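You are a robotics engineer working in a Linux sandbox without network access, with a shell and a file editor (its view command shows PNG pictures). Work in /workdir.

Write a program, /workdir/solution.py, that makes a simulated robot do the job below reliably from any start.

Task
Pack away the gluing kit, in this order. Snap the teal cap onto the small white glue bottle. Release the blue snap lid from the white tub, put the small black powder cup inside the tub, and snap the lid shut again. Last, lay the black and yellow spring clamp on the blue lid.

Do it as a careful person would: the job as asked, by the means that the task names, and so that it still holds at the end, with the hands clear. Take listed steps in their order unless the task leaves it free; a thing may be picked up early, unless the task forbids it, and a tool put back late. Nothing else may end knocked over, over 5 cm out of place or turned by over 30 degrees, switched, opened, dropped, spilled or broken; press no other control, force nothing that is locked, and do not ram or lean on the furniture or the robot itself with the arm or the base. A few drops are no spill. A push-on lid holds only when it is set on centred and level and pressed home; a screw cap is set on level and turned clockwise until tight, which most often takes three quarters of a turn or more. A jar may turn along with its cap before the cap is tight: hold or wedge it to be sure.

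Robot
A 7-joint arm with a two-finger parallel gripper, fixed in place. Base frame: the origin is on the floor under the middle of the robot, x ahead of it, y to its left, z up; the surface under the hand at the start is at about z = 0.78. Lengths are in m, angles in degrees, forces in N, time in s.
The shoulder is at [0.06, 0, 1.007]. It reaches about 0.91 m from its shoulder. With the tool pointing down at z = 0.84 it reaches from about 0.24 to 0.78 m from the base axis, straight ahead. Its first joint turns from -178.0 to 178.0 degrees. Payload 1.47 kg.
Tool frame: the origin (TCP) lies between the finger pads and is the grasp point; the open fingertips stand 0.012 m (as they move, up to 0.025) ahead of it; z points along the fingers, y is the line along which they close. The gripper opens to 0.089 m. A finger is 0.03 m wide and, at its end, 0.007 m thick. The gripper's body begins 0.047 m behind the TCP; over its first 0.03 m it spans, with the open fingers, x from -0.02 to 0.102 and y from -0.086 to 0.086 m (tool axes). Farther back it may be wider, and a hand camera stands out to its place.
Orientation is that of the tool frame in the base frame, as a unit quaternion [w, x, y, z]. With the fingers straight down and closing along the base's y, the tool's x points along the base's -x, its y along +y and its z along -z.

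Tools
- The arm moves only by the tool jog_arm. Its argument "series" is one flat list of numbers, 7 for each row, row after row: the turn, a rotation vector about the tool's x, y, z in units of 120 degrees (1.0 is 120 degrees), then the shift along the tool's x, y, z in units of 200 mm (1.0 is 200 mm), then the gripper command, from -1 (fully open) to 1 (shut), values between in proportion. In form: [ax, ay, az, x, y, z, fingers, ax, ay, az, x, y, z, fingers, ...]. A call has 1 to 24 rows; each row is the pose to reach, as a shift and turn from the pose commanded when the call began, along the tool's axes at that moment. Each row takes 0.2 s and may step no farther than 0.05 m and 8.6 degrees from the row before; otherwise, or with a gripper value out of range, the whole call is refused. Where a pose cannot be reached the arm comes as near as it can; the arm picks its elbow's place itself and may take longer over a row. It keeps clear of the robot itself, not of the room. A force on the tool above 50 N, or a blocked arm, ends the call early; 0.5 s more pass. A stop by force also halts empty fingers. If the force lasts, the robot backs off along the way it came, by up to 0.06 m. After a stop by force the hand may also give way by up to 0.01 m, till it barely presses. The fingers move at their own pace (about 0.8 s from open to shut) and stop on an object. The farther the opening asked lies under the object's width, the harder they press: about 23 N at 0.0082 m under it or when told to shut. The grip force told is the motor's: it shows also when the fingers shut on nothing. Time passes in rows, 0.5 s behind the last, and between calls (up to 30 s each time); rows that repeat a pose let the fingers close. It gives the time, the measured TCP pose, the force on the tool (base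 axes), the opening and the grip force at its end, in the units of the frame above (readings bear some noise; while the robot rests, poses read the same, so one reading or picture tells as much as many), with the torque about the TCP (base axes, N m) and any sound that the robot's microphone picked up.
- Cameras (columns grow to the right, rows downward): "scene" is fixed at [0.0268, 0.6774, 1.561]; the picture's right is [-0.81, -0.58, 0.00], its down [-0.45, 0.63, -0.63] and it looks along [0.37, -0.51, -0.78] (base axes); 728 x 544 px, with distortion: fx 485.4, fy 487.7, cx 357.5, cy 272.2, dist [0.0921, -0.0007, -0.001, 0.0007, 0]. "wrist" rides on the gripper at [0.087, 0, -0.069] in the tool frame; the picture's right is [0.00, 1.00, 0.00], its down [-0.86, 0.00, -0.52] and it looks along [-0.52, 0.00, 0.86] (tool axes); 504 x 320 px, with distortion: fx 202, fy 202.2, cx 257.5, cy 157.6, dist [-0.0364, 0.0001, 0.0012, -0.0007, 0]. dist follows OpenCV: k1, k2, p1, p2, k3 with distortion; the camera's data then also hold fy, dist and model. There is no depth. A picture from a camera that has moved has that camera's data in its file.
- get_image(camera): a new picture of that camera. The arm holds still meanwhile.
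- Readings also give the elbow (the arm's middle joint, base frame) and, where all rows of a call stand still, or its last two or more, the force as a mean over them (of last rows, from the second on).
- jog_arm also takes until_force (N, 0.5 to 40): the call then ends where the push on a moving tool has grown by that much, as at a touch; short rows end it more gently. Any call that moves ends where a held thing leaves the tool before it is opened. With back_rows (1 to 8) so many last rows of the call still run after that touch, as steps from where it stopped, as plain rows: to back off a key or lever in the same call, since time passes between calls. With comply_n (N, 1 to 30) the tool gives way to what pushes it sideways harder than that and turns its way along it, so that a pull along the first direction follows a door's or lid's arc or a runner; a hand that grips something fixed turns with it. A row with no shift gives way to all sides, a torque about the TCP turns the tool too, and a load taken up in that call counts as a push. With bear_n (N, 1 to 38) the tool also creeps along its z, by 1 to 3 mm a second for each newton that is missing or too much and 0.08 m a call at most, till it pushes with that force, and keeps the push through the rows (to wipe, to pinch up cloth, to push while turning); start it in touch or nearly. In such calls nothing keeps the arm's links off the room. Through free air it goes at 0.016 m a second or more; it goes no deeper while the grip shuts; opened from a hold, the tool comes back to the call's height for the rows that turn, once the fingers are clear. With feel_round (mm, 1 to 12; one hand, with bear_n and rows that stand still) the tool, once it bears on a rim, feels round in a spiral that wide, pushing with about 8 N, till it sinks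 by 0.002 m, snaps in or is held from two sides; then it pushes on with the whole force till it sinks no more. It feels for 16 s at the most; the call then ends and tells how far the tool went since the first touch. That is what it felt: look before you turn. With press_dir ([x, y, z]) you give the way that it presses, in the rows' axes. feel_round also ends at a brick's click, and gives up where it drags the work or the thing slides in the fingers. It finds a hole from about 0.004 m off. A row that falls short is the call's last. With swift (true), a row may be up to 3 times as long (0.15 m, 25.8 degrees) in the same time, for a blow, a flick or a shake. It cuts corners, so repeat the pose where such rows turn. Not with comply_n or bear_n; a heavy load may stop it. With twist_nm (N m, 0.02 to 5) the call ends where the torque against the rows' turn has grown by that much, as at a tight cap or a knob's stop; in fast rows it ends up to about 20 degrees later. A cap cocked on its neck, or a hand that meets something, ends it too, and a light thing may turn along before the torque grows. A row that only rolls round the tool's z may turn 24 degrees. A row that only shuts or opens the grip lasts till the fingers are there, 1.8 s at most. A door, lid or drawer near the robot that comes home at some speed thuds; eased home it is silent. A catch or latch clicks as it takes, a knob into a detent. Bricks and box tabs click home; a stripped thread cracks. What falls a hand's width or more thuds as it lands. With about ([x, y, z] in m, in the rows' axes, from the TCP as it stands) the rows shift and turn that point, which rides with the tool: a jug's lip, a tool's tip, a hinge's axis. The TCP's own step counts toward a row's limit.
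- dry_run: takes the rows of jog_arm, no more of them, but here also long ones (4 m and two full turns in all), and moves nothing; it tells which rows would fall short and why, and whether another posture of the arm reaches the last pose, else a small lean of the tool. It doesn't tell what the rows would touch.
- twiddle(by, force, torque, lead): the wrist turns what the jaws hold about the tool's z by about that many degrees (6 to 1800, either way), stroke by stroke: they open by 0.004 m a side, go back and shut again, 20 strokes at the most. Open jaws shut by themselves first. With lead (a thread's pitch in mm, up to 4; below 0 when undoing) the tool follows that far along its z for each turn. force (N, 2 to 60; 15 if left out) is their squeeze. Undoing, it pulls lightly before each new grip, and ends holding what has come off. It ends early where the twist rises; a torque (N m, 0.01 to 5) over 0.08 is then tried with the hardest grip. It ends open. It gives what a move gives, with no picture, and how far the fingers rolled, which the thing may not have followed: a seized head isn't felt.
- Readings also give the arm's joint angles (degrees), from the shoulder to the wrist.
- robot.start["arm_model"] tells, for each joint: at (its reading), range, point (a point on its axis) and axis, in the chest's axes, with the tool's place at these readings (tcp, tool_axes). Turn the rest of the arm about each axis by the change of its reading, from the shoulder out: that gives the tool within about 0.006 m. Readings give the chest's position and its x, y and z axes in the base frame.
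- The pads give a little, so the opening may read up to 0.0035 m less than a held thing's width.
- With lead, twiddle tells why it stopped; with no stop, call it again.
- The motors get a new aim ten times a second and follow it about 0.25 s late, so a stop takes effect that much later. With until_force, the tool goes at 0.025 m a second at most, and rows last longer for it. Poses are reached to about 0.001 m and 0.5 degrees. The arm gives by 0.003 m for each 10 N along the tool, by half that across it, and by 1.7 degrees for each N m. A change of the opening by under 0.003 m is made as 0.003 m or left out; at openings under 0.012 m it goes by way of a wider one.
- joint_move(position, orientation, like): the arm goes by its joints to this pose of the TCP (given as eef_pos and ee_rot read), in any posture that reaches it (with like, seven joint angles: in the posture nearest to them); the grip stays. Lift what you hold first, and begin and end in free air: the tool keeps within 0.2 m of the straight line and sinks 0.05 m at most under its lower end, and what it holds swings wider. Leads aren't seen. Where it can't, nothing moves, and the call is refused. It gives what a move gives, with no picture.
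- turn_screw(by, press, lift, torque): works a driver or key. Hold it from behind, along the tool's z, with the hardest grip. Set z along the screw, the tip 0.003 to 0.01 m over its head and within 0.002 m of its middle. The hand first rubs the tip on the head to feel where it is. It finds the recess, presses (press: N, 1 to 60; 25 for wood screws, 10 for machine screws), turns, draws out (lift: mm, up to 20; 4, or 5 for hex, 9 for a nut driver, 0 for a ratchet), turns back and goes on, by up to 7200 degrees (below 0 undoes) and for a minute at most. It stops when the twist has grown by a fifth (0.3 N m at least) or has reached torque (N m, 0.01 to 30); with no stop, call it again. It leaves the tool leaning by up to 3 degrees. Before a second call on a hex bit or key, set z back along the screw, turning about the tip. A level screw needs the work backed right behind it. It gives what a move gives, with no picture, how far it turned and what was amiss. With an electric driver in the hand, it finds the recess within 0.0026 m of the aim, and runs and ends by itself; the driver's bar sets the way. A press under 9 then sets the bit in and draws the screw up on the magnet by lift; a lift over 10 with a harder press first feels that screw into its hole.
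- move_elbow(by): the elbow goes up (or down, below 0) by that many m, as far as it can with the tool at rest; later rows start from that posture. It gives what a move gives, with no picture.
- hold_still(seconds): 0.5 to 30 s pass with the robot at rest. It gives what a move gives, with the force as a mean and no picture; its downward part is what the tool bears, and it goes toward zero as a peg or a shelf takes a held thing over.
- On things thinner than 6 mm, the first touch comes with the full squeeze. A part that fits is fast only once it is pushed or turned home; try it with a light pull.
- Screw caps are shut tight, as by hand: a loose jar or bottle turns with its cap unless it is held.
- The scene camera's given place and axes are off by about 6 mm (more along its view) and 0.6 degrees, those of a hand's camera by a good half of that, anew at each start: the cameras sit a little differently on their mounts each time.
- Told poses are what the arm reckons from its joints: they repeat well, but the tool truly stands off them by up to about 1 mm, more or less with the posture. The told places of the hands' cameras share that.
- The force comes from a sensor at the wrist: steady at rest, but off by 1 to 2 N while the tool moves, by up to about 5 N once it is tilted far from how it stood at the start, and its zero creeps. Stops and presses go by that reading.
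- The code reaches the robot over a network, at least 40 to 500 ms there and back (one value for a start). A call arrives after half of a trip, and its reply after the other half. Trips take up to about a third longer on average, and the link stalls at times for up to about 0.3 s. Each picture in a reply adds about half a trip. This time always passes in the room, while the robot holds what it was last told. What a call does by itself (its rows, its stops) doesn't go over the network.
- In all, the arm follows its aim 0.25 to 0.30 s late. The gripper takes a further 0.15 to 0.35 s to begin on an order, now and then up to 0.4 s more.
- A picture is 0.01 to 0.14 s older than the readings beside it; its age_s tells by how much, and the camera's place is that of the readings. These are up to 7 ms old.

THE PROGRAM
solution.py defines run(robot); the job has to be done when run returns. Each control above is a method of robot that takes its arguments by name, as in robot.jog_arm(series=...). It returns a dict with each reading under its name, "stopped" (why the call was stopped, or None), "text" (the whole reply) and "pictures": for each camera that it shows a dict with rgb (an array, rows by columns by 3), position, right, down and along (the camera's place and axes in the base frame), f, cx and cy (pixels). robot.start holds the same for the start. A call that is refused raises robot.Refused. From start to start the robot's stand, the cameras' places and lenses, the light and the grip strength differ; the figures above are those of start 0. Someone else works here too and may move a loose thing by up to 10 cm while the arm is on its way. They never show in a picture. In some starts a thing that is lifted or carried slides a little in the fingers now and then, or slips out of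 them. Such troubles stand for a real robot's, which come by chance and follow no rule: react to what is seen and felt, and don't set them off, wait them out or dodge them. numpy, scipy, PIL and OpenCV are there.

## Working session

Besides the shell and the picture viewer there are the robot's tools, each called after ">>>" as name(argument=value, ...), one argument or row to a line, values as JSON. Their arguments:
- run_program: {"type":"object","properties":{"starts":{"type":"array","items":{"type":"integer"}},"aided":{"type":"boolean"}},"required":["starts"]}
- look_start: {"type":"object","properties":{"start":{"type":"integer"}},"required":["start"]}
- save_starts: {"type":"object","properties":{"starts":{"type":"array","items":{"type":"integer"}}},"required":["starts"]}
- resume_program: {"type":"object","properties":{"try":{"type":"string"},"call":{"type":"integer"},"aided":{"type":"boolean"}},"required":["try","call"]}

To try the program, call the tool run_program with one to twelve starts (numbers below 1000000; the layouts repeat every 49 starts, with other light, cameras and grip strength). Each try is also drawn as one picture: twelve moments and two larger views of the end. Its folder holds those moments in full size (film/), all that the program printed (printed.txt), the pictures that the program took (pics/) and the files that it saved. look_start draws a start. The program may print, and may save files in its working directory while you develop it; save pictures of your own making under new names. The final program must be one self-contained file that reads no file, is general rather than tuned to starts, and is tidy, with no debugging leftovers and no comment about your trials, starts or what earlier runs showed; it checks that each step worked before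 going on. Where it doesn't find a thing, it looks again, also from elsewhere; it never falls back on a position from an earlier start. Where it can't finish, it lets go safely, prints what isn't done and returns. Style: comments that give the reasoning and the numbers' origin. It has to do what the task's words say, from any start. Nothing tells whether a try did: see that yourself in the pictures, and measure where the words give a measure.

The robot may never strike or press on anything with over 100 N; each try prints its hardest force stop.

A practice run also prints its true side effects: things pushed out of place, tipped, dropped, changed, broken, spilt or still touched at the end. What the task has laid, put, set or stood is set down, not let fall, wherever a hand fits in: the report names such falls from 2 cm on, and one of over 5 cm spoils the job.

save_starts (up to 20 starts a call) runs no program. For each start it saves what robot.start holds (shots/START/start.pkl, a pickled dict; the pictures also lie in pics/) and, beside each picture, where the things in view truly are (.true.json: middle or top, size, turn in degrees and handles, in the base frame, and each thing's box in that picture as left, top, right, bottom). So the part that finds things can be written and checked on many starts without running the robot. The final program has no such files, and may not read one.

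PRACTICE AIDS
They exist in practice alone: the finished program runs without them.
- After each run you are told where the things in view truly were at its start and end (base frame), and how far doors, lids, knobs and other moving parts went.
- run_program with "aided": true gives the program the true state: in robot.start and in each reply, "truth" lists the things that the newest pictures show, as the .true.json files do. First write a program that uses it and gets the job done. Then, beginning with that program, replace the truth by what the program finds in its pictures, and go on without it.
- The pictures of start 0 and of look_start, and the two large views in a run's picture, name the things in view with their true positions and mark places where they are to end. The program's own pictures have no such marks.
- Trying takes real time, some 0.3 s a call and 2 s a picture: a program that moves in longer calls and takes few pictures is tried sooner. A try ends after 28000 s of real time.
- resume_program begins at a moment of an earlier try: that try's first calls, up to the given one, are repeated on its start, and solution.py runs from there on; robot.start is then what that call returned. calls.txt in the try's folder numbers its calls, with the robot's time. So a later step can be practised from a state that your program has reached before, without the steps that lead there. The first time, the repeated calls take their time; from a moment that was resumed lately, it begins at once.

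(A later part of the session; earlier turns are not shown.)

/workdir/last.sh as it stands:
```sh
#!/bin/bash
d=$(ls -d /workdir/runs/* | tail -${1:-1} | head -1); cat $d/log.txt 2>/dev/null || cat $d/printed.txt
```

>>> resume_program(
  try="039_start11",
  call=60,
  aided=true,
)

```text
start 11: the program ran to its end; ended at 285 s after 90 calls; force stops 0; side effects: none; picture: runs/044_start11/film.png
truly, at the start (base frame, m): instant glue bottle middle [0.679, 0.029, 0.823], turned -45.0 degrees; soda tub middle [0.438, 0.156, 0.815], turned -45.0 degrees; small powder cup middle [0.544, 0.262, 0.796], turned -45.0 degrees; spring clamp middle [0.285, 0.425, 0.792], turned -45.0 degrees; tub lid middle [0.438, 0.156, 0.848], turned -45.0 degrees; pipe lamp body middle [0.494, 0.437, 0.836], turned -69.0 degrees; marked pipe middle [0.276, 0.601, 0.848], turned -45.0 degrees; pipe cradle middle [0.276, 0.601, 0.798], turned -45.0 degrees; bracket box middle [0.399, 0.654, 0.8], turned -37.0 degrees
truly, at the end (base frame, m): instant glue bottle middle [0.679, 0.028, 0.823], turned -45.0 degrees; soda tub middle [0.439, 0.156, 0.815], turned -45.0 degrees; small powder cup middle [0.544, 0.262, 0.796], turned -45.0 degrees; spring clamp middle [0.285, 0.425, 0.792], turned -45.0 degrees; tub lid middle [0.439, 0.156, 0.848], turned -45.0 degrees; glue cap middle [0.679, 0.028, 0.86], turned 71.0 degrees; teaspoon middle [0.774, 0.117, 0.787], turned 37.0 degrees; paper sheet middle [0.958, -0.031, 0.78], its own corners [[0.778, -0.004, 0.78], [0.992, -0.21, 0.78], [1.138, -0.059, 0.78], [0.924, 0.147, 0.78]], 100% lying open; eraser middle [0.884, 0.234, 0.786], turned 25.0 degrees
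truly, parts that move: kitchen scale tare button slides from 0 (shut) to 2 (open) mm: -0 at the start, -0 to -0 on the way, -0 at the end
Setback: the arm can't reach the place
True
```

>>> resume_program(
  try="039_start11",
  call=120,
  aided=true,
)

```text
start 11: the program ran to its end; ended at 244 s after 21 calls; force stops 0; side effects: none; picture: runs/045_start11/film.png
truly, at the start (base frame, m): instant glue bottle middle [0.679, 0.029, 0.823], turned -45.0 degrees; soda tub middle [0.438, 0.156, 0.815], turned -45.0 degrees; small powder cup middle [0.544, 0.262, 0.796], turned -45.0 degrees; spring clamp middle [0.285, 0.425, 0.792], turned -45.0 degrees; tub lid middle [0.438, 0.156, 0.848], turned -45.0 degrees; pipe lamp body middle [0.494, 0.437, 0.836], turned -69.0 degrees; marked pipe middle [0.276, 0.601, 0.848], turned -45.0 degrees; pipe cradle middle [0.276, 0.601, 0.798], turned -45.0 degrees; bracket box middle [0.399, 0.654, 0.8], turned -37.0 degrees
truly, at the end (base frame, m): instant glue bottle middle [0.679, 0.029, 0.823], turned -45.0 degrees; soda tub middle [0.439, 0.156, 0.815], turned -45.0 degrees; small powder cup middle [0.544, 0.262, 0.796], turned -45.0 degrees; spring clamp middle [0.285, 0.425, 0.792], turned -45.0 degrees; tub lid middle [0.439, 0.156, 0.848], turned -45.0 degrees; glue cap middle [0.648, -0.002, 0.786], turned -43.0 degrees; teaspoon middle [0.774, 0.117, 0.787], turned 37.0 degrees
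Setback: row 1 steps farther than a row can; nothing moved
Setback: row 1 steps farther than a row can; nothing moved
Setback: row 1 steps farther than a row can; nothing moved
Setback: row 1 steps farther than a row can; nothing moved
Setback: row 1 steps farther than a row can; nothing moved
Setback: row 1 steps farther than a row can; nothing moved
Setback: row 1 steps farther than a row can; nothing moved
Setback: row 1 steps farther than a row can; nothing moved
Setback: row 1 steps farther than a row can; nothing moved
Setback: row 1 steps farther than a row can; nothing moved
False
Setback: row 1 steps farther than a row can; nothing moved
Setback: row 1 steps farther than a row can; nothing moved
Setback: row 1 steps farther than a row can; nothing moved
Setback: row 1 steps farther than a row can; nothing moved
Setback: row 1 steps farther than a row can; nothing moved
Setback: row 1 steps farther than a row can; nothing moved
Setback: row 1 steps farther than a row can; nothing moved
Setback: row 1 steps farther than a row can; nothing moved
Setback: row 1 steps farther than a row can; nothing moved
Setback: row 1 steps farther than a row can; nothing moved
```

```bash
cd /workdir && ./last.sh 2 | cut -c1-200; ./last.sh | cut -c1-200
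```

```text
 122.2 #5   search glue bottle v2 score 0.70 [0.679 0.028 0.78  0.    0.    0.   ] err [-0.3 -0.9  0.1] tilt 0 0.2s
 126.7 #9   search teal cap v4 score 0.67 [ 0.605 -0.058  0.786  1.606  0.     0.   ] err [-0.3 13.4 13.6] tilt 91 5.9s
 143.2 #14   confirm teal cap edged 0.73 seen 1.00 rel 1.00 err [-0.3 13.7 13.6] tilt 91
 147.9 #16 approach teal cap err [-0.3 13.7 13.6] tilt 91 | p [ 0.6052 -0.0757  0.0261] yaw 90(98) pitch 0.1 w 0.0400 f 0
 151.0 #18 grip 0 -> w 0.0132 f 20.9
 153.6 #20 check_grip teal cap seat [-18.3   0.5  20.7] pitch -91.9 err [-1.2 14.6 13.7] tilt 91
 165.2 #27 check_grip teal cap seat [-18.3   0.5  20.7] pitch -91.9 err [ 0.5 -0.1 -0.9] tilt 1
 165.2 #27   confirm glue bottle edged 0.88 seen 0.25 rel 1.00 err [-0.4 -0.9  0.1] tilt 0
 170.3 #31   ! approach Setback("the arm can't reach the place") p [0.6631 0.0105 0.127 ] yaw 250(249) pitch -90.6 w 0.0132 f 21
Setback: the arm can't reach the place
 189.9 #39 grip 0.04 -> w 0.0405 f 0.1
 192.4 #40 leave tle [0.679, 0.029, 0.823] t0 tub [0.439, 0.156, 0.815] t0 cup [0.544, 0.262, 0.796] t0 amp [0.285, 0.425, 0.792] t2 lid [0.439, 0.156, 0.848] t0 cap [0.606, -0.072, 0.786] t91
 198.1 #44   search glue bottle v9 score 0.69 [0.679 0.028 0.78  0.    0.    0.   ] err [-0.3 -1.   0.1] tilt 0 0.2s
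 202.5 #48   search teal cap v11 score 0.68 [ 0.606 -0.058  0.786  1.606  0.     0.   ] err [-0.5 13.7 13.6] tilt 91 6.3s
 217.9 #52   confirm teal cap edged 0.79 seen 1.00 rel 1.00 err [-0.5 14.  13.6] tilt 91
 222.7 #54 approach teal cap err [-0.5 14.  13.6] tilt 91 | p [ 0.6057 -0.0763  0.0253] yaw 90(98) pitch -0.2 w 0.0405 f 0
 225.7 #56 grip 0 -> w 0.0132 f 20.6
 228.4 #58 check_grip teal cap seat [-18.4   0.1  19.8] pitch -92.2 err [-0.7 14.  12.9] tilt 91
 232.6 #60 check_grip teal cap seat [-18.4   0.1  19.8] pitch -92.2 err [-13.7  -0.8  12.7] tilt 91
 235.6 #62 check_grip teal cap seat [-19.9   0.3  19.2] pitch -93.1 err [-15.1  -1.   13.2] tilt 91
 235.6 #62   search glue bottle v15 score 0.77 [0.679 0.028 0.78  0.    0.    0.   ] err [-0.4 -1.   0.1] tilt 0 0.3s
 243.2 #66 check_grip teal cap seat [-19.7   0.3  17.1] pitch -92.3 err [-0.1 -0.  -0.5] tilt 1
 243.2 #66   confirm glue bottle edged 0.70 seen 0.18 rel 0.82 err [-0.4 -1.   0.1] tilt 0
 247.1 #68 approach glue bottle err [-0.4 -1.   0.1] tilt 0 | p [0.6777 0.0458 0.0942] yaw 93(88) pitch -92.2 w 0.0127 f 21
 251.0 #70 touch the teal cap off -0.2 mm
 254.0 #72 grip 0.04 -> w 0.0400 f 0.1
 255.9 #73 leave tle [0.679, 0.029, 0.823] t0 tub [0.439, 0.156, 0.815] t0 cup [0.544, 0.262, 0.796] t0 amp [0.285, 0.425, 0.792] t2 lid [0.439, 0.156, 0.848] t0 cap [0.679, 0.028, 0.861] t0
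 262.5 #77   search teal cap v18 score 0.73 [0.678 0.028 0.847 0.    0.    0.   ] err [-0.6  0.1  0.1] tilt 0 0.6s
 267.4 #81   confirm teal cap edged 0.90 seen 0.63 rel 1.00 err [-0.6  0.2  0.1] tilt 0
 269.2 #82 approach teal cap err [-0.6  0.2  0.1] tilt 0 | p [0.679  0.0282 0.1348] yaw 180(177) pitch 0.0 w 0.0000 f 16
 273.6 #84 touch the top of the teal cap off -0.6 mm
 279.1 #87 SOUND ['heard: snap'] None
 283.4 #89 leave tle [0.679, 0.028, 0.823] t0 tub [0.439, 0.156, 0.815] t0 cup [0.544, 0.262, 0.796] t0 amp [0.285, 0.425, 0.792] t2 lid [0.439, 0.156, 0.848] t0 cap [0.679, 0.028, 0.86] t0
True
Setback: row 1 steps farther than a row can; nothing moved
Setback: row 1 steps farther than a row can; nothing moved
Setback: row 1 steps farther than a row can; nothing moved
Setback: row 1 steps farther than a row can; nothing moved
Setback: row 1 steps farther than a row can; nothing moved
Setback: row 1 steps farther than a row can; nothing moved
Setback: row 1 steps farther than a row can; nothing moved
Setback: row 1 steps farther than a row can; nothing moved
Setback: row 1 steps farther than a row can; nothing moved
Setback: row 1 steps farther than a row can; nothing moved
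False
Setback: row 1 steps farther than a row can; nothing moved
Setback: row 1 steps farther than a row can; nothing moved
Setback: row 1 steps farther than a row can; nothing moved
Setback: row 1 steps farther than a row can; nothing moved
Setback: row 1 steps farther than a row can; nothing moved
Setback: row 1 steps farther than a row can; nothing moved
Setback: row 1 steps farther than a row can; nothing moved
Setback: row 1 steps farther than a row can; nothing moved
Setback: row 1 steps farther than a row can; nothing moved
Setback: row 1 steps farther than a row can; nothing moved
```

```bash
cd /workdir; sed -n 20,34p runs/044_start11/calls.log | cut -c1-170; echo; cat runs/045_start11/calls.log | cut -c1-170 | head; sed -n 112,126p runs/045_start11/calls.txt; ls runs/045_start11
```

```text
#20 153.6 get_image 0 {} None F None w None 
#21 153.6 dry_run 9 {} None F None w None 
#22 160.0 jog_arm 23 {} [0.6641, -0.0021, 0.9145] F [-2.6, 1.1, -0.6] w 0.0132 
#23 161.9 jog_arm 5 {} [0.6693, 0.0071, 0.9155] F [-2.8, 1.3, -0.6] w 0.0132 
#24 162.9 jog_arm 4 {'until_force': 6} [0.6686, 0.0072, 0.9142] F [-2.3, 1.4, -1.4] w 0.0132 
#25 163.9 jog_arm 4 {'until_force': 6} [0.6683, 0.0079, 0.9136] F [-2.8, 1.7, -0.7] w 0.0132 
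#26 165.2 jog_arm 4 {'until_force': 6} [0.6678, 0.0086, 0.9123] F [-3.2, 1.6, -1.0] w 0.0132 
#27 165.2 get_image 0 {} None F None w None 
#28 166.9 jog_arm 2 {} [0.6668, 0.0088, 0.9118] F [-2.9, 1.5, -0.7] w 0.0132 
#29 168.0 jog_arm 2 {} [0.6663, 0.0095, 0.9107] F [-3.1, 1.4, -0.8] w 0.0132 
#30 169.1 jog_arm 2 {} [0.6655, 0.0093, 0.9098] F [-2.9, 1.7, -0.8] w 0.0132 
#31 170.3 jog_arm 11 {'until_force': 2.5} [0.6631, 0.0105, 0.9071] F [-2.9, 1.6, -0.6] w 0.0132 
#32 171.6 jog_arm 2 {} [0.6632, 0.0104, 0.9143] F [-3.0, 1.7, -0.7] w 0.0132 
#33 177.2 jog_arm 23 {} [0.6126, -0.0659, 0.9148] F [-0.2, -0.8, 0.4] w 0.0132 
#34 178.8 jog_arm 4 {} [0.6049, -0.0757, 0.9142] F [-0.6, -0.4, -0.2] w 0.0132 

#1 236.9 get_image 0 {} None F None w None 
112 216.5 s get_image
113 217.0 s dry_run
114 221.6 s jog_arm
115 223.7 s jog_arm
116 225.2 s jog_arm
117 226.5 s jog_arm
118 231.1 s jog_arm
119 235.5 s jog_arm
120 236.9 s jog_arm
121 237.2 s get_image
calls.log
calls.txt
film
film.png
log.txt
pics
printed.txt
solution.py
v000.png
views.json
```

View /workdir/runs/045_start11/film.png

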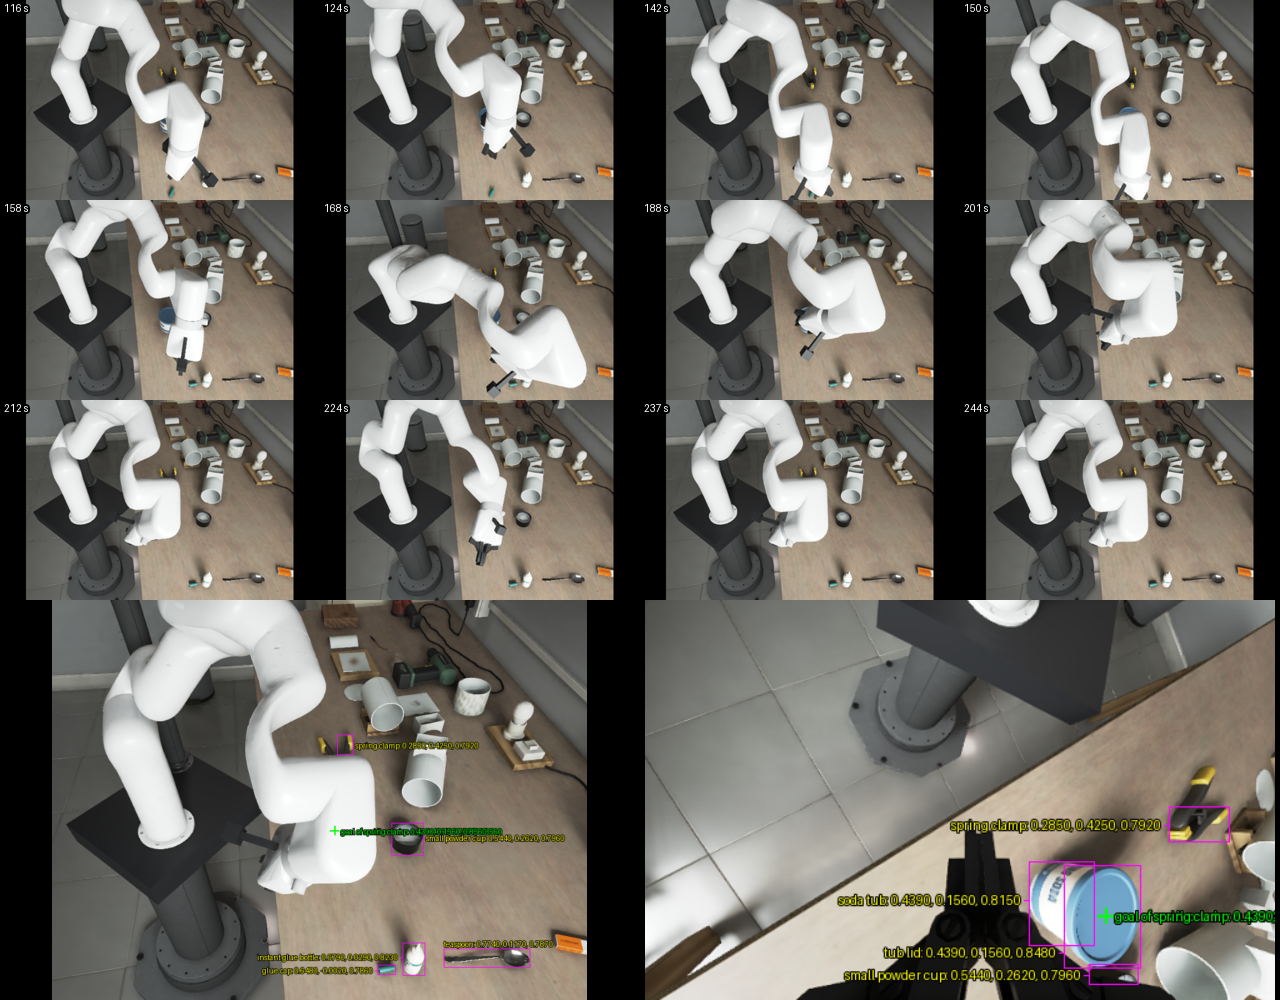

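View /workdir/runs/044_start11/film.png

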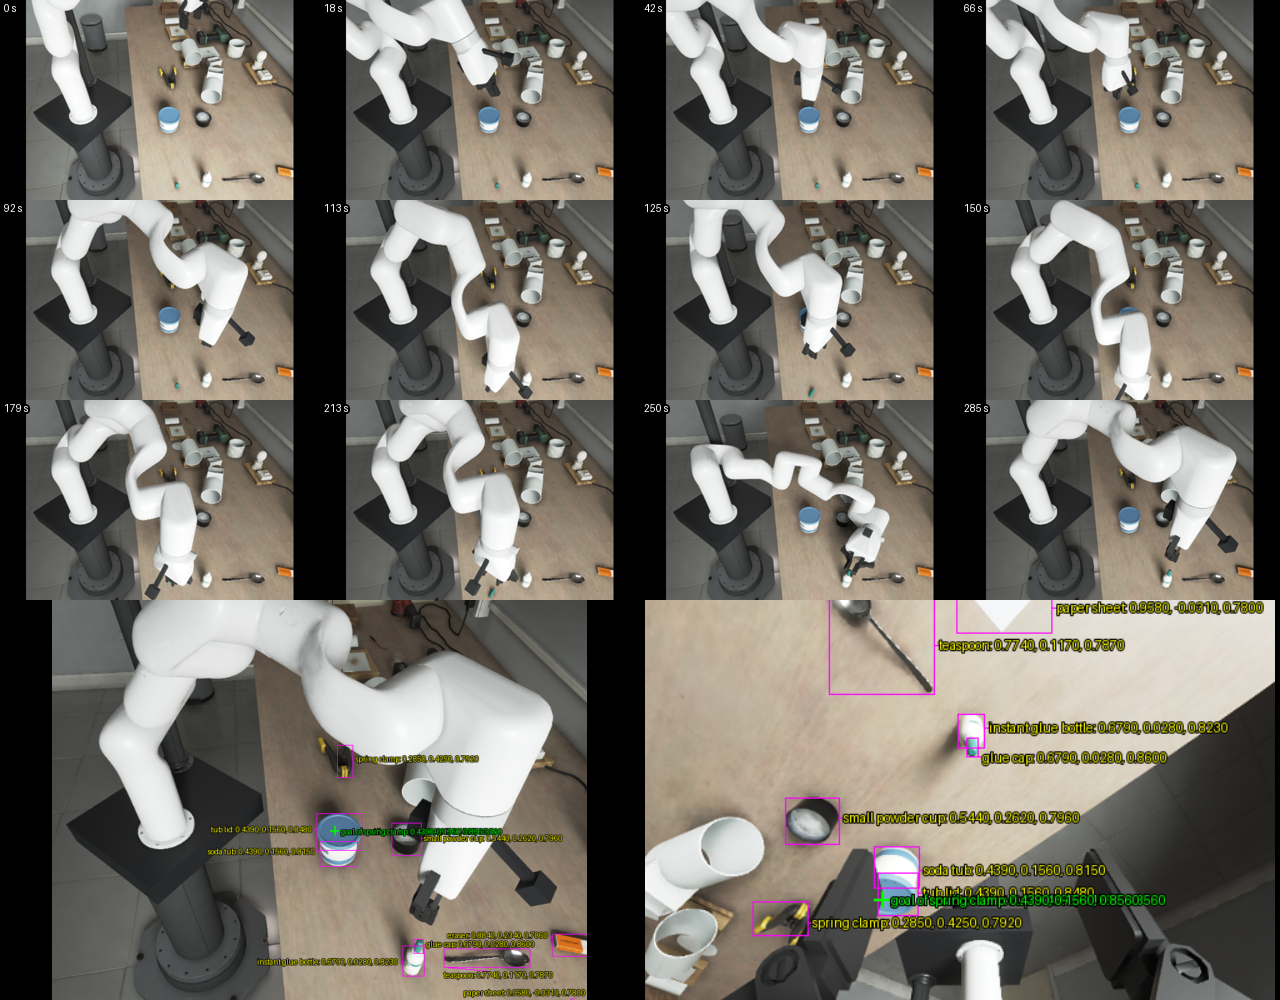

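```bash
cd /workdir && wc -l src/*.py && cat src/a_arm.py
```

```text
  239 src/a_arm.py
  139 src/aided.py
  106 src/arm.py
  298 src/b_see.py
  496 src/c_job.py
  169 src/see.py
   85 src/z_dev.py
 1532 total
"""Pack away the gluing kit: cap the bottle, shut the powder cup in the tub, lay the clamp on the lid.

Things are found by fitting the outlines of their shapes to the edges in the hand camera's
pictures, and each is looked at again from close by just before the hand goes for it. Every
way down is guarded by the force sensor. A step counts as done when picture, touch or sound
says so; otherwise the hand lets go safely and the step begins anew with a fresh look.

Lengths are in m and angles in degrees, shapes in mm. A thing's pose is six numbers: the middle
of its underside in the base frame, and a rotation vector in radians.
"""
from collections import namedtuple
from itertools import permutations

import cv2
import numpy as np
from scipy.optimize import least_squares
from scipy.spatial import cKDTree
from scipy.spatial.transform import Rotation

UP = np.array([0.0, 0.0, 1.0])
STILL = np.zeros(3)

# From the robot's description.
WIDE = 0.089                        # the gripper's full opening
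SHOULDER = np.array([0.06, 0.0])
ROUGH_TABLE = 0.78                  # good enough for the first look; a touch then gives the height


class Setback(Exception):
    """A step didn't go as it should, and may be tried again."""


class Slip(Setback):
    """The held thing has left the fingers."""


# ---------------------------------------------------------------------------------- geometry

def heading(yaw):
    return np.array([np.cos(np.radians(yaw)), np.sin(np.radians(yaw)), 0.0])


def bearing(way):
    return np.degrees(np.arctan2(way[1], way[0]))


def azimuth(p):
    return bearing(p[:2] - SHOULDER)


def at(p, z):
    return np.array([p[0], p[1], z])


def apart(p, q):
    """The distance between two places, seen from above."""
    return np.linalg.norm(p[:2] - q[:2])


def attitude(yaw, pitch=0.0):
    """The tool's axes. At pitch 0 the fingers point down and close across the heading, along
    which the camera looks from behind them. A pitch below 0 swings the camera up."""
    return Rotation.from_euler("yz", [-pitch, yaw], degrees=True).as_matrix() @ np.diag([-1.0, 1.0, -1.0])


def upright(p, yaw=0.0):
    return np.array([*p[:3], 0.0, 0.0, np.radians(yaw)])


def posed(points, pose):
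    return Rotation.from_rotvec(pose[3:6]).apply(points) + pose[:3]


def axes_of(pose):
    return Rotation.from_rotvec(pose[3:6]).as_matrix()


def reframed(pose, axes, origin):
    """A pose given in the frame with these axes and this origin, as seen from outside it."""
    return np.array([*(axes @ pose[:3] + origin), *Rotation.from_matrix(axes @ axes_of(pose)).as_rotvec()])


# ----------------------------------------------------------------------------------- the arm

def tip_length(width):
    """How far the fingertips stand ahead of the TCP: they swing forward as they close."""
    return np.interp(width, [0, 0.04, 0.06, 0.08, WIDE], [0.024, 0.023, 0.0205, 0.0145, 0.012])


def hand_blocks(width):
    """Convex blocks (tool frame) that cover what the camera sees of fingers, links and palm."""
    half, tip = width / 2, tip_length(width)
    finger = [(half, tip), (half + 0.008, tip), (half + 0.018, tip - 0.04), (half, tip - 0.05)]
    links = [(half + 0.005, tip - 0.036), (half + 0.02, tip - 0.036), (0.08, -0.055), (half * 0.3, -0.055)]
    palm = [(x, y, z) for x in (0, 0.032) for y in (-0.05, 0.05) for z in (-0.047, -0.07)]
    return [np.array(palm)] + [np.array([(x, side * y, z) for y, z in block for x in (-0.016, 0.016)])
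                               for block in (finger, links) for side in (-1, 1)]


def hand_balls(width):
    """Balls (tool x, y, z and radius) that cover fingers, links, camera, palm and wrist."""
    half = width / 2
    jaws = [(0, side * (half + out), z, radius) for side in (-1, 1)
            for out, z, radius in ((0.004, 0.004, 0.016), (0.012, -0.02, 0.02), (0.022, -0.055, 0.024))]
    return np.array(jaws + [(0.087, 0, -0.072, 0.028), (0, 0, -0.1, 0.055), (0, 0, -0.16, 0.05),
                            (0, 0, -0.22, 0.06), (0, 0, -0.28, 0.075)])


class Arm:
    """Moves in the base frame on top of the robot's tool-relative rows."""

    def __init__(self, robot):
        self.robot = robot
        self.opening = WIDE
        self.sound = None               # the last "pop" or "snap" that was heard
        self.read(robot.start)

    def read(self, reply):
        self.p = np.array(reply["eef_pos"])
        self.axes = Rotation.from_quat(np.roll(reply["ee_rot"], -1)).as_matrix()
        self.width, self.squeeze = reply["grip_width"], reply["grasp_force"]
        self.force = np.array(reply["wrist_force"])
        self.yaw = self.unwound(bearing(self.axes[:, 1]) - 90, self.p)
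        self.pitch = np.degrees(np.arctan2(self.axes[:, 2] @ heading(self.yaw), -self.axes[2, 2]))
        for line in reply["text"].splitlines():
            if line.startswith("heard"):
                self.sound = max(("pop", "snap"), key=line.rfind) if "pop" in line or "snap" in line else self.sound

    @staticmethod
    def unwound(yaw, p):
        """The last joint has its stop where the hand faces away from the shoulder, so yaws
        are counted from there and never turn across it."""
        return azimuth(p) + (yaw - azimuth(p)) % 360

    def in_hand(self, pose):
        return reframed(pose, self.axes.T, -self.axes.T @ self.p)

    def pinching(self):
        """The motor's force shows also when the fingers have shut on nothing."""
        return self.squeeze > 8 and self.width > 0.005

    def series(self, rows):
        fingers = np.clip(1 - 2 * self.opening / WIDE, -1, 1)
        return [float(x) for turn, shift in rows
                for x in (*self.axes.T @ turn / 120, *self.axes.T @ shift / 0.2, fingers)]

    def jog(self, rows, **options):
        """Run rows of (turn, shift) in base axes. Tells whether a touch ended them as asked."""
        reply = self.robot.jog_arm(series=self.series(rows), **options)
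        self.read(reply)
        if reply["stopped"] and "left the tool" in reply["stopped"]:
            raise Slip("the held thing slipped out of the fingers")
        if reply["stopped"] and "until_force" not in options:
            raise Setback("the arm was stopped: " + reply["stopped"])
        return bool(reply["stopped"])

    def course(self, p, yaw, pitch, step):
        """Stances (x, y, z, yaw, pitch) along a straight line, each within a row's limits."""
        start = np.array([*self.p, self.yaw, self.pitch])
        way = np.array([*p, self.unwound(yaw, p), pitch]) - start
        count = int(np.ceil(max(1, np.linalg.norm(way[:3]) / step, np.hypot(*way[3:]) / 7.5)))
        return start + way * np.arange(1, count + 1)[:, None] / count

    def row_to(self, stance):
        turn = Rotation.from_matrix(attitude(*stance[3:]) @ self.axes.T).as_rotvec(degrees=True)
        return turn, stance[:3] - self.p

    def reaches(self, p, yaw, pitch):
        stances = self.course(p, yaw, pitch, 0.04)
        rows = [self.row_to(stance) for stance in stances[::-3][::-1]]
        return "fall short" not in self.robot.dry_run(series=self.series(rows))["text"]

    def move(self, p, yaw=None, pitch=None, step=0.04, within=0.003, **options):
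        """Go straight to a pose, correcting up to twice for what the joints' play leaves over.
        Tells whether a touch ended the move."""
        yaw, pitch = self.yaw if yaw is None else yaw, self.pitch if pitch is None else pitch
        arrivals = 0
        while arrivals < 3:
            stances = self.course(p, yaw, pitch, step)
            rows = [self.row_to(stance) for stance in stances[:22]]
            if self.jog(rows + rows[-1:], **options):       # the repeated row lets the arm settle
                return True
            turn, shift = self.row_to(stances[:22][-1])
            if np.linalg.norm(shift) > 0.03 or np.linalg.norm(turn) > 8:
                raise Setback("the arm can't reach the place")
            if len(stances) <= 22:
                arrivals += 1
                if np.linalg.norm(shift) < within:
                    break
        return False

    def swing(self, p, yaw):
        """Go by the joints into the plain elbow-up posture, from wherever the wrist is wound."""
        posture = [azimuth(p), 0, 0, 100, 0, 85, 180 - (yaw - azimuth(p)) % 360]
        quaternion = np.roll(Rotation.from_matrix(attitude(yaw)).as_quat(), 1)
        self.read(self.robot.joint_move(position=[float(x) for x in p], like=[float(x) for x in posture],
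                                        orientation=[float(x) for x in quaternion]))

    def feel(self, p, yaw=None, pitch=None, force=2.5, step=0.004):
        """Creep toward a pose and tell whether something was met on the way. The sensor errs
        by up to 2 N in motion, so a stop counts only once a firmer try gets no farther. What
        gives way softly shows in the force that is left at rest."""
        way, unloaded, stopped_at = p - self.p, self.force, None
        while self.move(p, yaw, pitch, step, within=0.001, until_force=force):
            if stopped_at is not None and np.linalg.norm(self.p - stopped_at) < 0.003:
                return True
            stopped_at, force = self.p, force + 0.5
        return (unloaded - self.force) @ way > 1.5 * np.linalg.norm(way)

    def slide(self, p, yaw=None, pitch=None, **care):
        """Go to a pose along a way that ought to be free."""
        if self.feel(p, yaw, pitch, **care) and np.linalg.norm(self.p - p) > 0.004:
            raise Setback("the hand met something on its way")

    def grip(self, opening):
        """Set the fingers; the still rows after it show whether the grip lasts."""
        self.opening = opening
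        for count in (1, 3):
            self.read(self.robot.jog_arm(series=self.series([(STILL, STILL)] * count)))

    def press(self):
        """Push down harder step by step until something snaps. Push fits take 5 to 35 N. The
        arm bends sideways under load, which would tip the work, so each step steers back, and
        that steering is undone as the push eases."""
        start, steered = self.p, np.zeros(3)
        for force in range(6, 39, 4):
            if self.sound == "snap":
                break
            back = at(start - self.p, 0)
            steered += back
            self.jog([(STILL, back)] * 5, bear_n=force)
        self.jog([(STILL, -steered * min(1, row / 5)) for row in range(1, 10)], bear_n=1)

    def lever(self, degrees, force):
        """Raise the back of the hand about the upper corner of the fingertips, in half degrees,
        while bearing straight down so that the work stays on the table."""
        turns = np.linspace(0, degrees, max(5, 2 * degrees + 1))[1:]
        self.jog([(-self.axes[:, 1] * turn, STILL) for turn in turns], bear_n=force,
                 press_dir=[float(x) for x in self.axes.T @ -UP], about=[0.012, 0, 0.011])
```

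```bash
cd /workdir && cat src/b_see.py
```

```text
# -------------------------------------------------------------------------------- the things

def turned(*profiles):
    """The convex parts of a round thing as point clouds, from profiles of (radius, height)."""
    angles = np.linspace(0, 2 * np.pi, 48, endpoint=False)
    return [np.array([(r * np.cos(a), r * np.sin(a), z) for r, z in profile for a in angles]) / 1000
            for profile in profiles]


def slabs(*plans, low=4, high=22):
    """Convex parts with upright sides, from their plans (x, y), each with its mirror image."""
    return [np.array([(x, side * y, z) for x, y in plan for z in (low, high)]) / 1000
            for plan in plans for side in ((1, -1) if min(y for _, y in plan) > 0 else (1,))]


# How a change of colour from outside a thing to inside it tells of its edge.
def bluer(change):
    return change[..., 2] - change[..., 0]


def yellower(change):
    return change[..., 1] - change[..., 2]


def darker(change):
    return -change[..., 0]


def unlike(change):
    return np.linalg.norm(change, axis=-1)


class Thing:
    """parts: the shapes whose outline is fitted, measured in close pictures; rest: what else
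    takes up room. levels: the heights above the table where it may rest. colour: what the parts
    must show, if anything. least: the score that a fit needs; true fits get 0.6 to 0.9, or
    from 0.45 on where a white thing stands on light wood, and chance fits stay under 0.4."""

    def __init__(self, name, parts, contrast, colour=None, levels=(0,), least=0.45, rest=(), slack=(0, 0, 0, 0)):
        self.name, self.parts, self.contrast, self.colour = name, parts, contrast, colour
        self.levels, self.least = levels, least
        self.body = parts + list(rest)
        self.slack = (0.01, 0.01, *slack)       # how far a fit may move each number of a guessed pose
        # Corners, the middles of the edges and inner points stand for it where room is reckoned.
        points = np.vstack([(part + other) / 2 for part in self.body for other in (part, np.roll(part, 2, 0), part.mean(0))])
        self.cloud = np.unique((points / 0.006).round(), axis=0) * 0.006


# Heights above the table, as felt with the fingertips.
CAP_SEAT, CAP_TOP = 0.067, 0.0954       # the cap's mouth and top, while it sits loose on the bottle
LID_SEAT, LID_TOP = 0.063, 0.073        # the underside and top of the shut lid
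LID_LOOSE = 0.0012                      # what it stands higher until it is pressed home
TUB_FLOOR = 0.009                       # the top of the powder in the tub
LID_RADIUS = 0.045

CAP = Thing("teal cap", turned([(5.7, 0), (4.6, 26), (3.1, 27.5)]), darker, "teal", (0, CAP_SEAT))
BOTTLE = Thing("glue bottle", turned([(13.2, 0), (14.2, 1.5), (14.2, 44), (12.6, 50), (8, 55)],
                                     [(8, 54), (8, 63.7), (4, 65.7)], [(3.8, 65.7), (1.1, 84.8)]), unlike, least=0.38)
LID = Thing("blue lid", turned([(44.9, 1), (44.9, 8.3), (43.4, 10)]), bluer, "blue", (LID_SEAT, 0), slack=(0.004, 0.05, 0.05, 0))
TUB = Thing("white tub", turned([(37.9, 0), (42.3, 68.5)]), unlike, least=0.42)
CUP = Thing("powder cup", turned([(29.8, 0), (32, 32)]), darker)
# The clamp's x points from its handles to its jaws. Its parts are the yellow sleeves and pads.
CLAMP = Thing("spring clamp", slabs([(-72, 34), (-72, 44), (-30, 42), (-30, 31)], [(58, -7.5), (58, 7.5), (76, 7.5), (76, -7.5)]),
              yellower, "yellow", (0, LID_TOP), least=0.35, slack=(0, 0, 0, 0.1),
              rest=slabs([(-72, 31), (-72, 45), (5, 28), (5, 11)], [(-8, -28), (-8, 28), (45, 27), (66, 13), (66, -13), (45, -27)]))


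# ------------------------------------------------------------------------------------ seeing

def ramp(value, none, full):
    return np.clip((value - none) / (full - none), 0, 1)


def sample(image, pixels):
    """An image's values between its pixels; 0 outside it."""
    flat = pixels.reshape(-1, pixels.shape[-2], 2).astype(np.float32)
    return cv2.remap(image, flat, None, cv2.INTER_LINEAR).reshape(pixels.shape[:-1] + image.shape[2:])


class View:
    """An undistorted picture with its camera. mount is the camera's shift and turn from where it
    is said to be; all views of one camera share it, and so gain by a later calibration."""

    def __init__(self, picture, mount):
        self.mount = mount
        self.origin = np.array(picture["position"])
        self.axes = np.array([picture[name] for name in ("right", "down", "along")])
        self.focus = np.array([picture["f"], picture["fy"]])
        self.middle = np.array([picture["cx"], picture["cy"]])
        lens = np.array([[picture["f"], 0, picture["cx"]], [0, picture["fy"], picture["cy"]], [0, 0, 1]])
        rgb = cv2.undistort(picture["rgb"].astype(np.float32), lens, np.array(picture["dist"]))
        self.rgb = cv2.GaussianBlur(rgb, (0, 0), 0.6)
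        self.open = np.zeros(rgb.shape[:2], np.float32)     # 1 where the picture can be used
        self.open[3:-3, 3:-3] = 1
        # The edges' direction as a doubled angle, so that dark-to-light and light-to-dark agree.
        # Its length nears 1 above 5 grey levels a pixel, which wood grain and noise stay under.
        across, down = (cv2.Sobel(self.rgb, cv2.CV_32F, *order) / 8 for order in ((1, 0), (0, 1)))
        energy = (across ** 2 + down ** 2).sum(2, keepdims=True) + 5.0 ** 2
        self.edge = np.dstack([(across ** 2 - down ** 2).sum(2), 2 * (across * down).sum(2)]) / energy
        # Colours as log ratios, which brightness doesn't change; a cast shifts them by some 0.08.
        red, green, blue = np.log(self.rgb + 10).transpose(2, 0, 1)
        self.colour = dict(blue=ramp(blue - red, 0.05, 0.25) * ramp(blue - green, 0, 0.06),
                           teal=ramp(green - red, 0, 0.2) * ramp(blue - green, 0.14, 0.06) * ramp(blue - green, -0.4, -0.3),
                           yellow=ramp(green - blue, 0.35, 0.55) * ramp(red - green, 0.3, 0.2))

    def camera(self):
        """The camera's true axes (as rows) and place."""
        axes = Rotation.from_rotvec(self.mount[3:]).as_matrix() @ self.axes
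        return axes, self.origin + self.mount[:3] @ axes

    def project(self, points):
        axes, origin = self.camera()
        local = (points - origin) @ axes.T
        return self.middle + self.focus * local[..., :2] / np.maximum(local[..., 2:], 0.005)

    def on_level(self, pixels, z):
        axes, origin = self.camera()
        rays = (pixels - self.middle) / self.focus @ axes[:2] + axes[2]
        return origin + rays * ((z - origin[2]) / np.minimum(rays[:, 2], -0.05))[:, None]

    def hide(self, points, margin):
        hull = cv2.convexHull(np.clip(self.project(points), -5000, 5000).round().astype(np.int32))
        cv2.fillConvexPoly(self.open, hull, 0)
        cv2.polylines(self.open, [hull], True, 0, 2 * margin)

    def outline(self, parts, pose, count):
        """Evenly spread points on a thing's outline and halfway in from them (both in its own
        frame), and the outline's outward normals in the picture."""
        rims = []
        for part in parts:
            pixels = self.project(posed(part, pose))
            corners = cv2.convexHull(pixels.astype(np.float32), returnPoints=False)[:, 0]
            sides = np.roll(pixels[corners], -1, 0) - pixels[corners]
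            lengths = np.linalg.norm(sides, axis=1) + 1e-9
            normals = sides[:, ::-1] * [1, -1] / lengths[:, None]
            rims.append((part[corners], lengths, normals, (pixels[corners] * normals).sum(1)))
        spacing = sum(rim[1].sum() for rim in rims) / count
        found = []
        for part, rim in zip(parts, rims):
            corners, lengths, normals, _ = rim
            ends = np.cumsum(lengths)
            way = np.arange(0, ends[-1], spacing)
            side = np.searchsorted(ends, way)
            share = ((ends[side] - way) / lengths[side])[:, None]
            points = corners[side] * share + np.roll(corners, -1, 0)[side] * (1 - share)
            outside = np.ones(len(points), bool)
            for other in rims:
                if other is not rim:
                    outside &= (self.project(posed(points, pose)) @ other[2].T - other[3]).max(1) > 0.5
            found.append(np.hstack([points, (points + part.mean(0)) / 2, normals[side]])[outside])
        return np.hsplit(np.vstack(found), [3, 6])

    def likeness(self, thing, pose, shifts):
        """For each shift of the pose: the share of the outline that has an edge along it, the
        share of the inside that has the thing's colour, and the share that is in sight."""
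        if np.any(np.abs(self.project(pose[:3]) - self.middle) > self.middle + 60):
            return np.zeros((3, len(shifts)))
        points, inner, normals = self.outline(thing.parts, pose, 60)
        pixels = self.project(posed(points, pose) + shifts[:, None])
        seen = sample(self.open, pixels)
        doubled = np.stack([normals[:, 0] ** 2 - normals[:, 1] ** 2, 2 * normals[:, 0] * normals[:, 1]], 1)
        edged = (sample(self.edge, pixels) * doubled).sum(2)
        tinted = sample(self.colour[thing.colour], self.project(posed(inner, pose) + shifts[:, None])) if thing.colour else 1
        return np.array([edged * seen, tinted * seen, seen]).mean(2)

    def confirms(self, thing, pose):
        """Whether a thing's outline is there, and fits no better anywhere within 20 mm. Colour
        is left out, since glare may take it from one side."""
        shifts = np.mgrid[-13:14, -13:14, :1].reshape(3, -1).T * 0.0015
        edged, _, seen = self.likeness(thing, pose, np.vstack([STILL, shifts]))
        fit = edged / (seen + 0.15)
        return edged[0] > 0.25 * seen[0] and fit[0] > 0.75 * fit.max()

    def edges(self, thing, pose, reach):
        """Outline points, their normals, and the edges found within reach (pixels) of them."""
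        points, _, normals = self.outline(thing.parts, pose, 90)
        pixels = self.project(posed(points, pose))
        steps = np.arange(-reach - 1, reach + 1.1, 0.5)
        lines = pixels[:, None] + steps[:, None] * normals[:, None]
        colours = sample(self.rgb, lines)
        slope = thing.contrast(colours[:, :-2] - colours[:, 2:]) * (sample(self.open, lines[:, 1:-1]) > 0.5)
        before, peak, after = slope[:, :-2], slope[:, 1:-1], slope[:, 2:]
        strength = np.where((peak >= before) & (peak > after) & (before * after > 0) & (peak > 5), peak, 0)
        # A faint edge close by beats a strong one farther off. A parabola gives the exact place.
        best = np.arange(len(points)), np.argmax(np.sqrt(strength) * np.exp(-0.5 * (steps[2:-2] / reach) ** 2), 1)
        offset = steps[best[1] + 2] + 0.25 * (after - before)[best] / np.maximum((2 * peak - before - after)[best], 1e-3)
        good = (strength[best] > 0) & (sample(self.open, pixels[None])[0] > 0.5)
        return points[good], normals[good], (pixels + offset[:, None] * normals)[good]


def scores(views, thing, pose, shifts=STILL[None]):
    """How well all views together bear a pose out, from 0 to 1. What is barely in sight counts
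    for little, and a good third of the inside has to show the thing's colour."""
    edged, tinted, seen = sum(view.likeness(thing, pose, shifts) for view in views)
    return edged / (seen + 0.15) * ramp(tinted / (seen + 1e-6), 0.05, 0.35)


def refine(views, thing, pose, slack, mount_slack=(0,) * 6, reaches=(4, 3, 2)):
    """Move a pose until its outline lies on the edges. slack says by how much each of its six
    numbers may be off; with mount_slack the camera's mount is corrected along with it."""
    mount = views[0].mount
    spread = np.array([*slack, *mount_slack])
    free = spread > 0
    prior = np.array([*pose, *mount])
    state, values = prior.copy(), np.zeros(free.sum())

    def cost(values, matches, noise):
        state[free] = prior[free] + values * spread[free]
        mount[:] = state[6:]
        miss = np.concatenate([((view.project(posed(points, state)) - pixels) * normals).sum(1)
                               for view, (points, normals, pixels) in zip(views, matches)]) / noise
        # Cauchy's loss, so that edges of shadows and print don't pull.
        return np.concatenate([np.sign(miss) * np.sqrt(np.log1p(miss ** 2)), values * 1.5])

    for reach in reaches:
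        matches = [view.edges(thing, state, reach) for view in views]
        values = least_squares(cost, values, args=(matches, reach / 4), ftol=1e-4).x
        cost(values, matches, 1)
    return state[:6]


def sweep(views, thing, pose, radius):
    """Slide a pose over its level in steps of 1.5 pixels; the best (score, pose) of each patch."""
    step = 1.5 * min(np.linalg.norm(view.origin - pose[:3]) / view.focus[0] for view in views)
    shifts = np.mgrid[-8:8, -8:8, :1].reshape(3, -1).T * step
    patches = np.mgrid[-30:31, -30:31, :1].reshape(3, -1).T * step * 16
    found = []
    for patch in patches[np.linalg.norm(patches, axis=1) < radius + 8 * step]:
        there = pose + [*patch, 0, 0, 0]
        score = scores(views, thing, there, shifts)
        found.append((score.max(), there + [*shifts[score.argmax()], 0, 0, 0]))
    return found


def clamp_guesses(views, z):
    """Poses of the clamp on a level, from pairs of yellow spots that lie as two of its parts do."""
    marks = [part.mean(0) for part in CLAMP.parts]
    found = []
    for view in views:
        _, _, stats, middles = cv2.connectedComponentsWithStats((view.colour["yellow"] * view.open > 0.5).astype(np.uint8))
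        largest = [i for i in np.argsort(-stats[:, cv2.CC_STAT_AREA])[1:9] if stats[i, cv2.CC_STAT_AREA] > 12]
        for a, b in permutations(view.on_level(middles[largest], z + 0.015), 2):
            for mark_a, mark_b in ((marks[0], marks[1]), (marks[0], marks[2]), (marks[1], marks[2])):
                if abs(apart(a, b) - apart(mark_a, mark_b)) < 0.012:
                    pose = upright(STILL, bearing(b - a) - bearing(mark_b - mark_a))
                    pose[:3] = at((a + b) / 2 - posed((mark_a + mark_b) / 2, pose), z)
                    shifts = np.mgrid[-3:4, -3:4, :1].reshape(3, -1).T * 0.002
                    score = scores(views, CLAMP, pose, shifts)
                    found.append((score.max(), pose + [*shifts[score.argmax()], 0, 0, 0]))
    return found


def best_fit(views, thing, guesses):
    """Refine the most promising guesses; the best (score, pose), or (0, None)."""
    poses = [refine(views, thing, pose, thing.slack) for score, pose in sorted(guesses, key=lambda guess: -guess[0])[:5] if score > 0.1]
    return max(((scores(views, thing, pose)[0], pose) for pose in poses), key=lambda fit: fit[0], default=(0, None))


def search(views, thing, near, radius):
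    """The best (score, pose) of a thing around a place on the table, in each way it may rest."""
    if thing is CLAMP:
        return best_fit(views, thing, [guess for level in thing.levels for guess in clamp_guesses(views, near[2] + level)])
    few = views[::2] if len(views) > 2 else views
    guesses = [guess for level in thing.levels for guess in sweep(few, thing, upright(near + UP * level), radius)]
    fit = best_fit(views, thing, guesses)
    if thing is CAP and fit[0] < 0.6:       # it may lie on its side, its axis 5.5 mm up
        lying = [np.array([*(near + UP * 0.0055), *heading(yaw) * np.radians(92)]) for yaw in range(0, 360, 15)]
        fit = best_fit(views, thing, guesses + [guess for pose in lying for guess in sweep(few, thing, pose, radius)])
    return fit


def relief(views, table):
    """Points in space on the sharp edges of a row of overlapping views. For each height in turn
    the neighbours are laid over a view; an edge is at the height where both of them match it."""
    greys = [np.log(view.rgb.mean(2) + 10) for view in views]
    details = [grey - cv2.GaussianBlur(grey, (0, 0), 3) for grey in greys]
    heights = table + np.arange(-0.04, 0.2, 0.004)
    square = np.float32([[150, 60], [350, 60], [350, 200], [150, 200]])
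    points = []
    for i, view in list(enumerate(views))[1:-1]:
        rows, columns = np.nonzero((np.linalg.norm(view.edge, axis=2) > 0.7) & (cv2.erode(view.open, np.ones((9, 9))) > 0))
        misfit = np.zeros((len(heights), len(rows)))
        for level, z in enumerate(heights):
            for j in (i - 1, i + 1):
                warp = cv2.getPerspectiveTransform(views[j].project(view.on_level(square, z)).astype(np.float32), square)
                laid = cv2.warpPerspective(details[j] * views[j].open, warp, view.open.shape[::-1])
                differ, total = (cv2.blur(image, (9, 9))[rows, columns] for image in
                                 (np.abs(details[i] - laid), np.abs(details[i]) + np.abs(laid)))
                misfit[level] += differ / (total + 1e-3) / 2        # 0 if alike, about 0.7 by chance
        best = misfit.argmin(0)
        rival = np.where(np.abs(heights[:, None] - heights[best]) > 0.015, misfit, 1).min(0)
        sure = (misfit.min(0) < np.minimum(0.35, 0.75 * rival)) & (best > 0) & (best < len(heights) - 1)
        points.append(view.on_level(np.stack([columns, rows], 1)[sure], heights[best[sure]]))
    points = np.vstack(points)
    crowded = cKDTree(points).query_ball_point(points, 0.012, return_length=True) > 12      # lone points are mismatches
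    return np.unique((points[crowded] / 0.006).round(), axis=0) * 0.006
```

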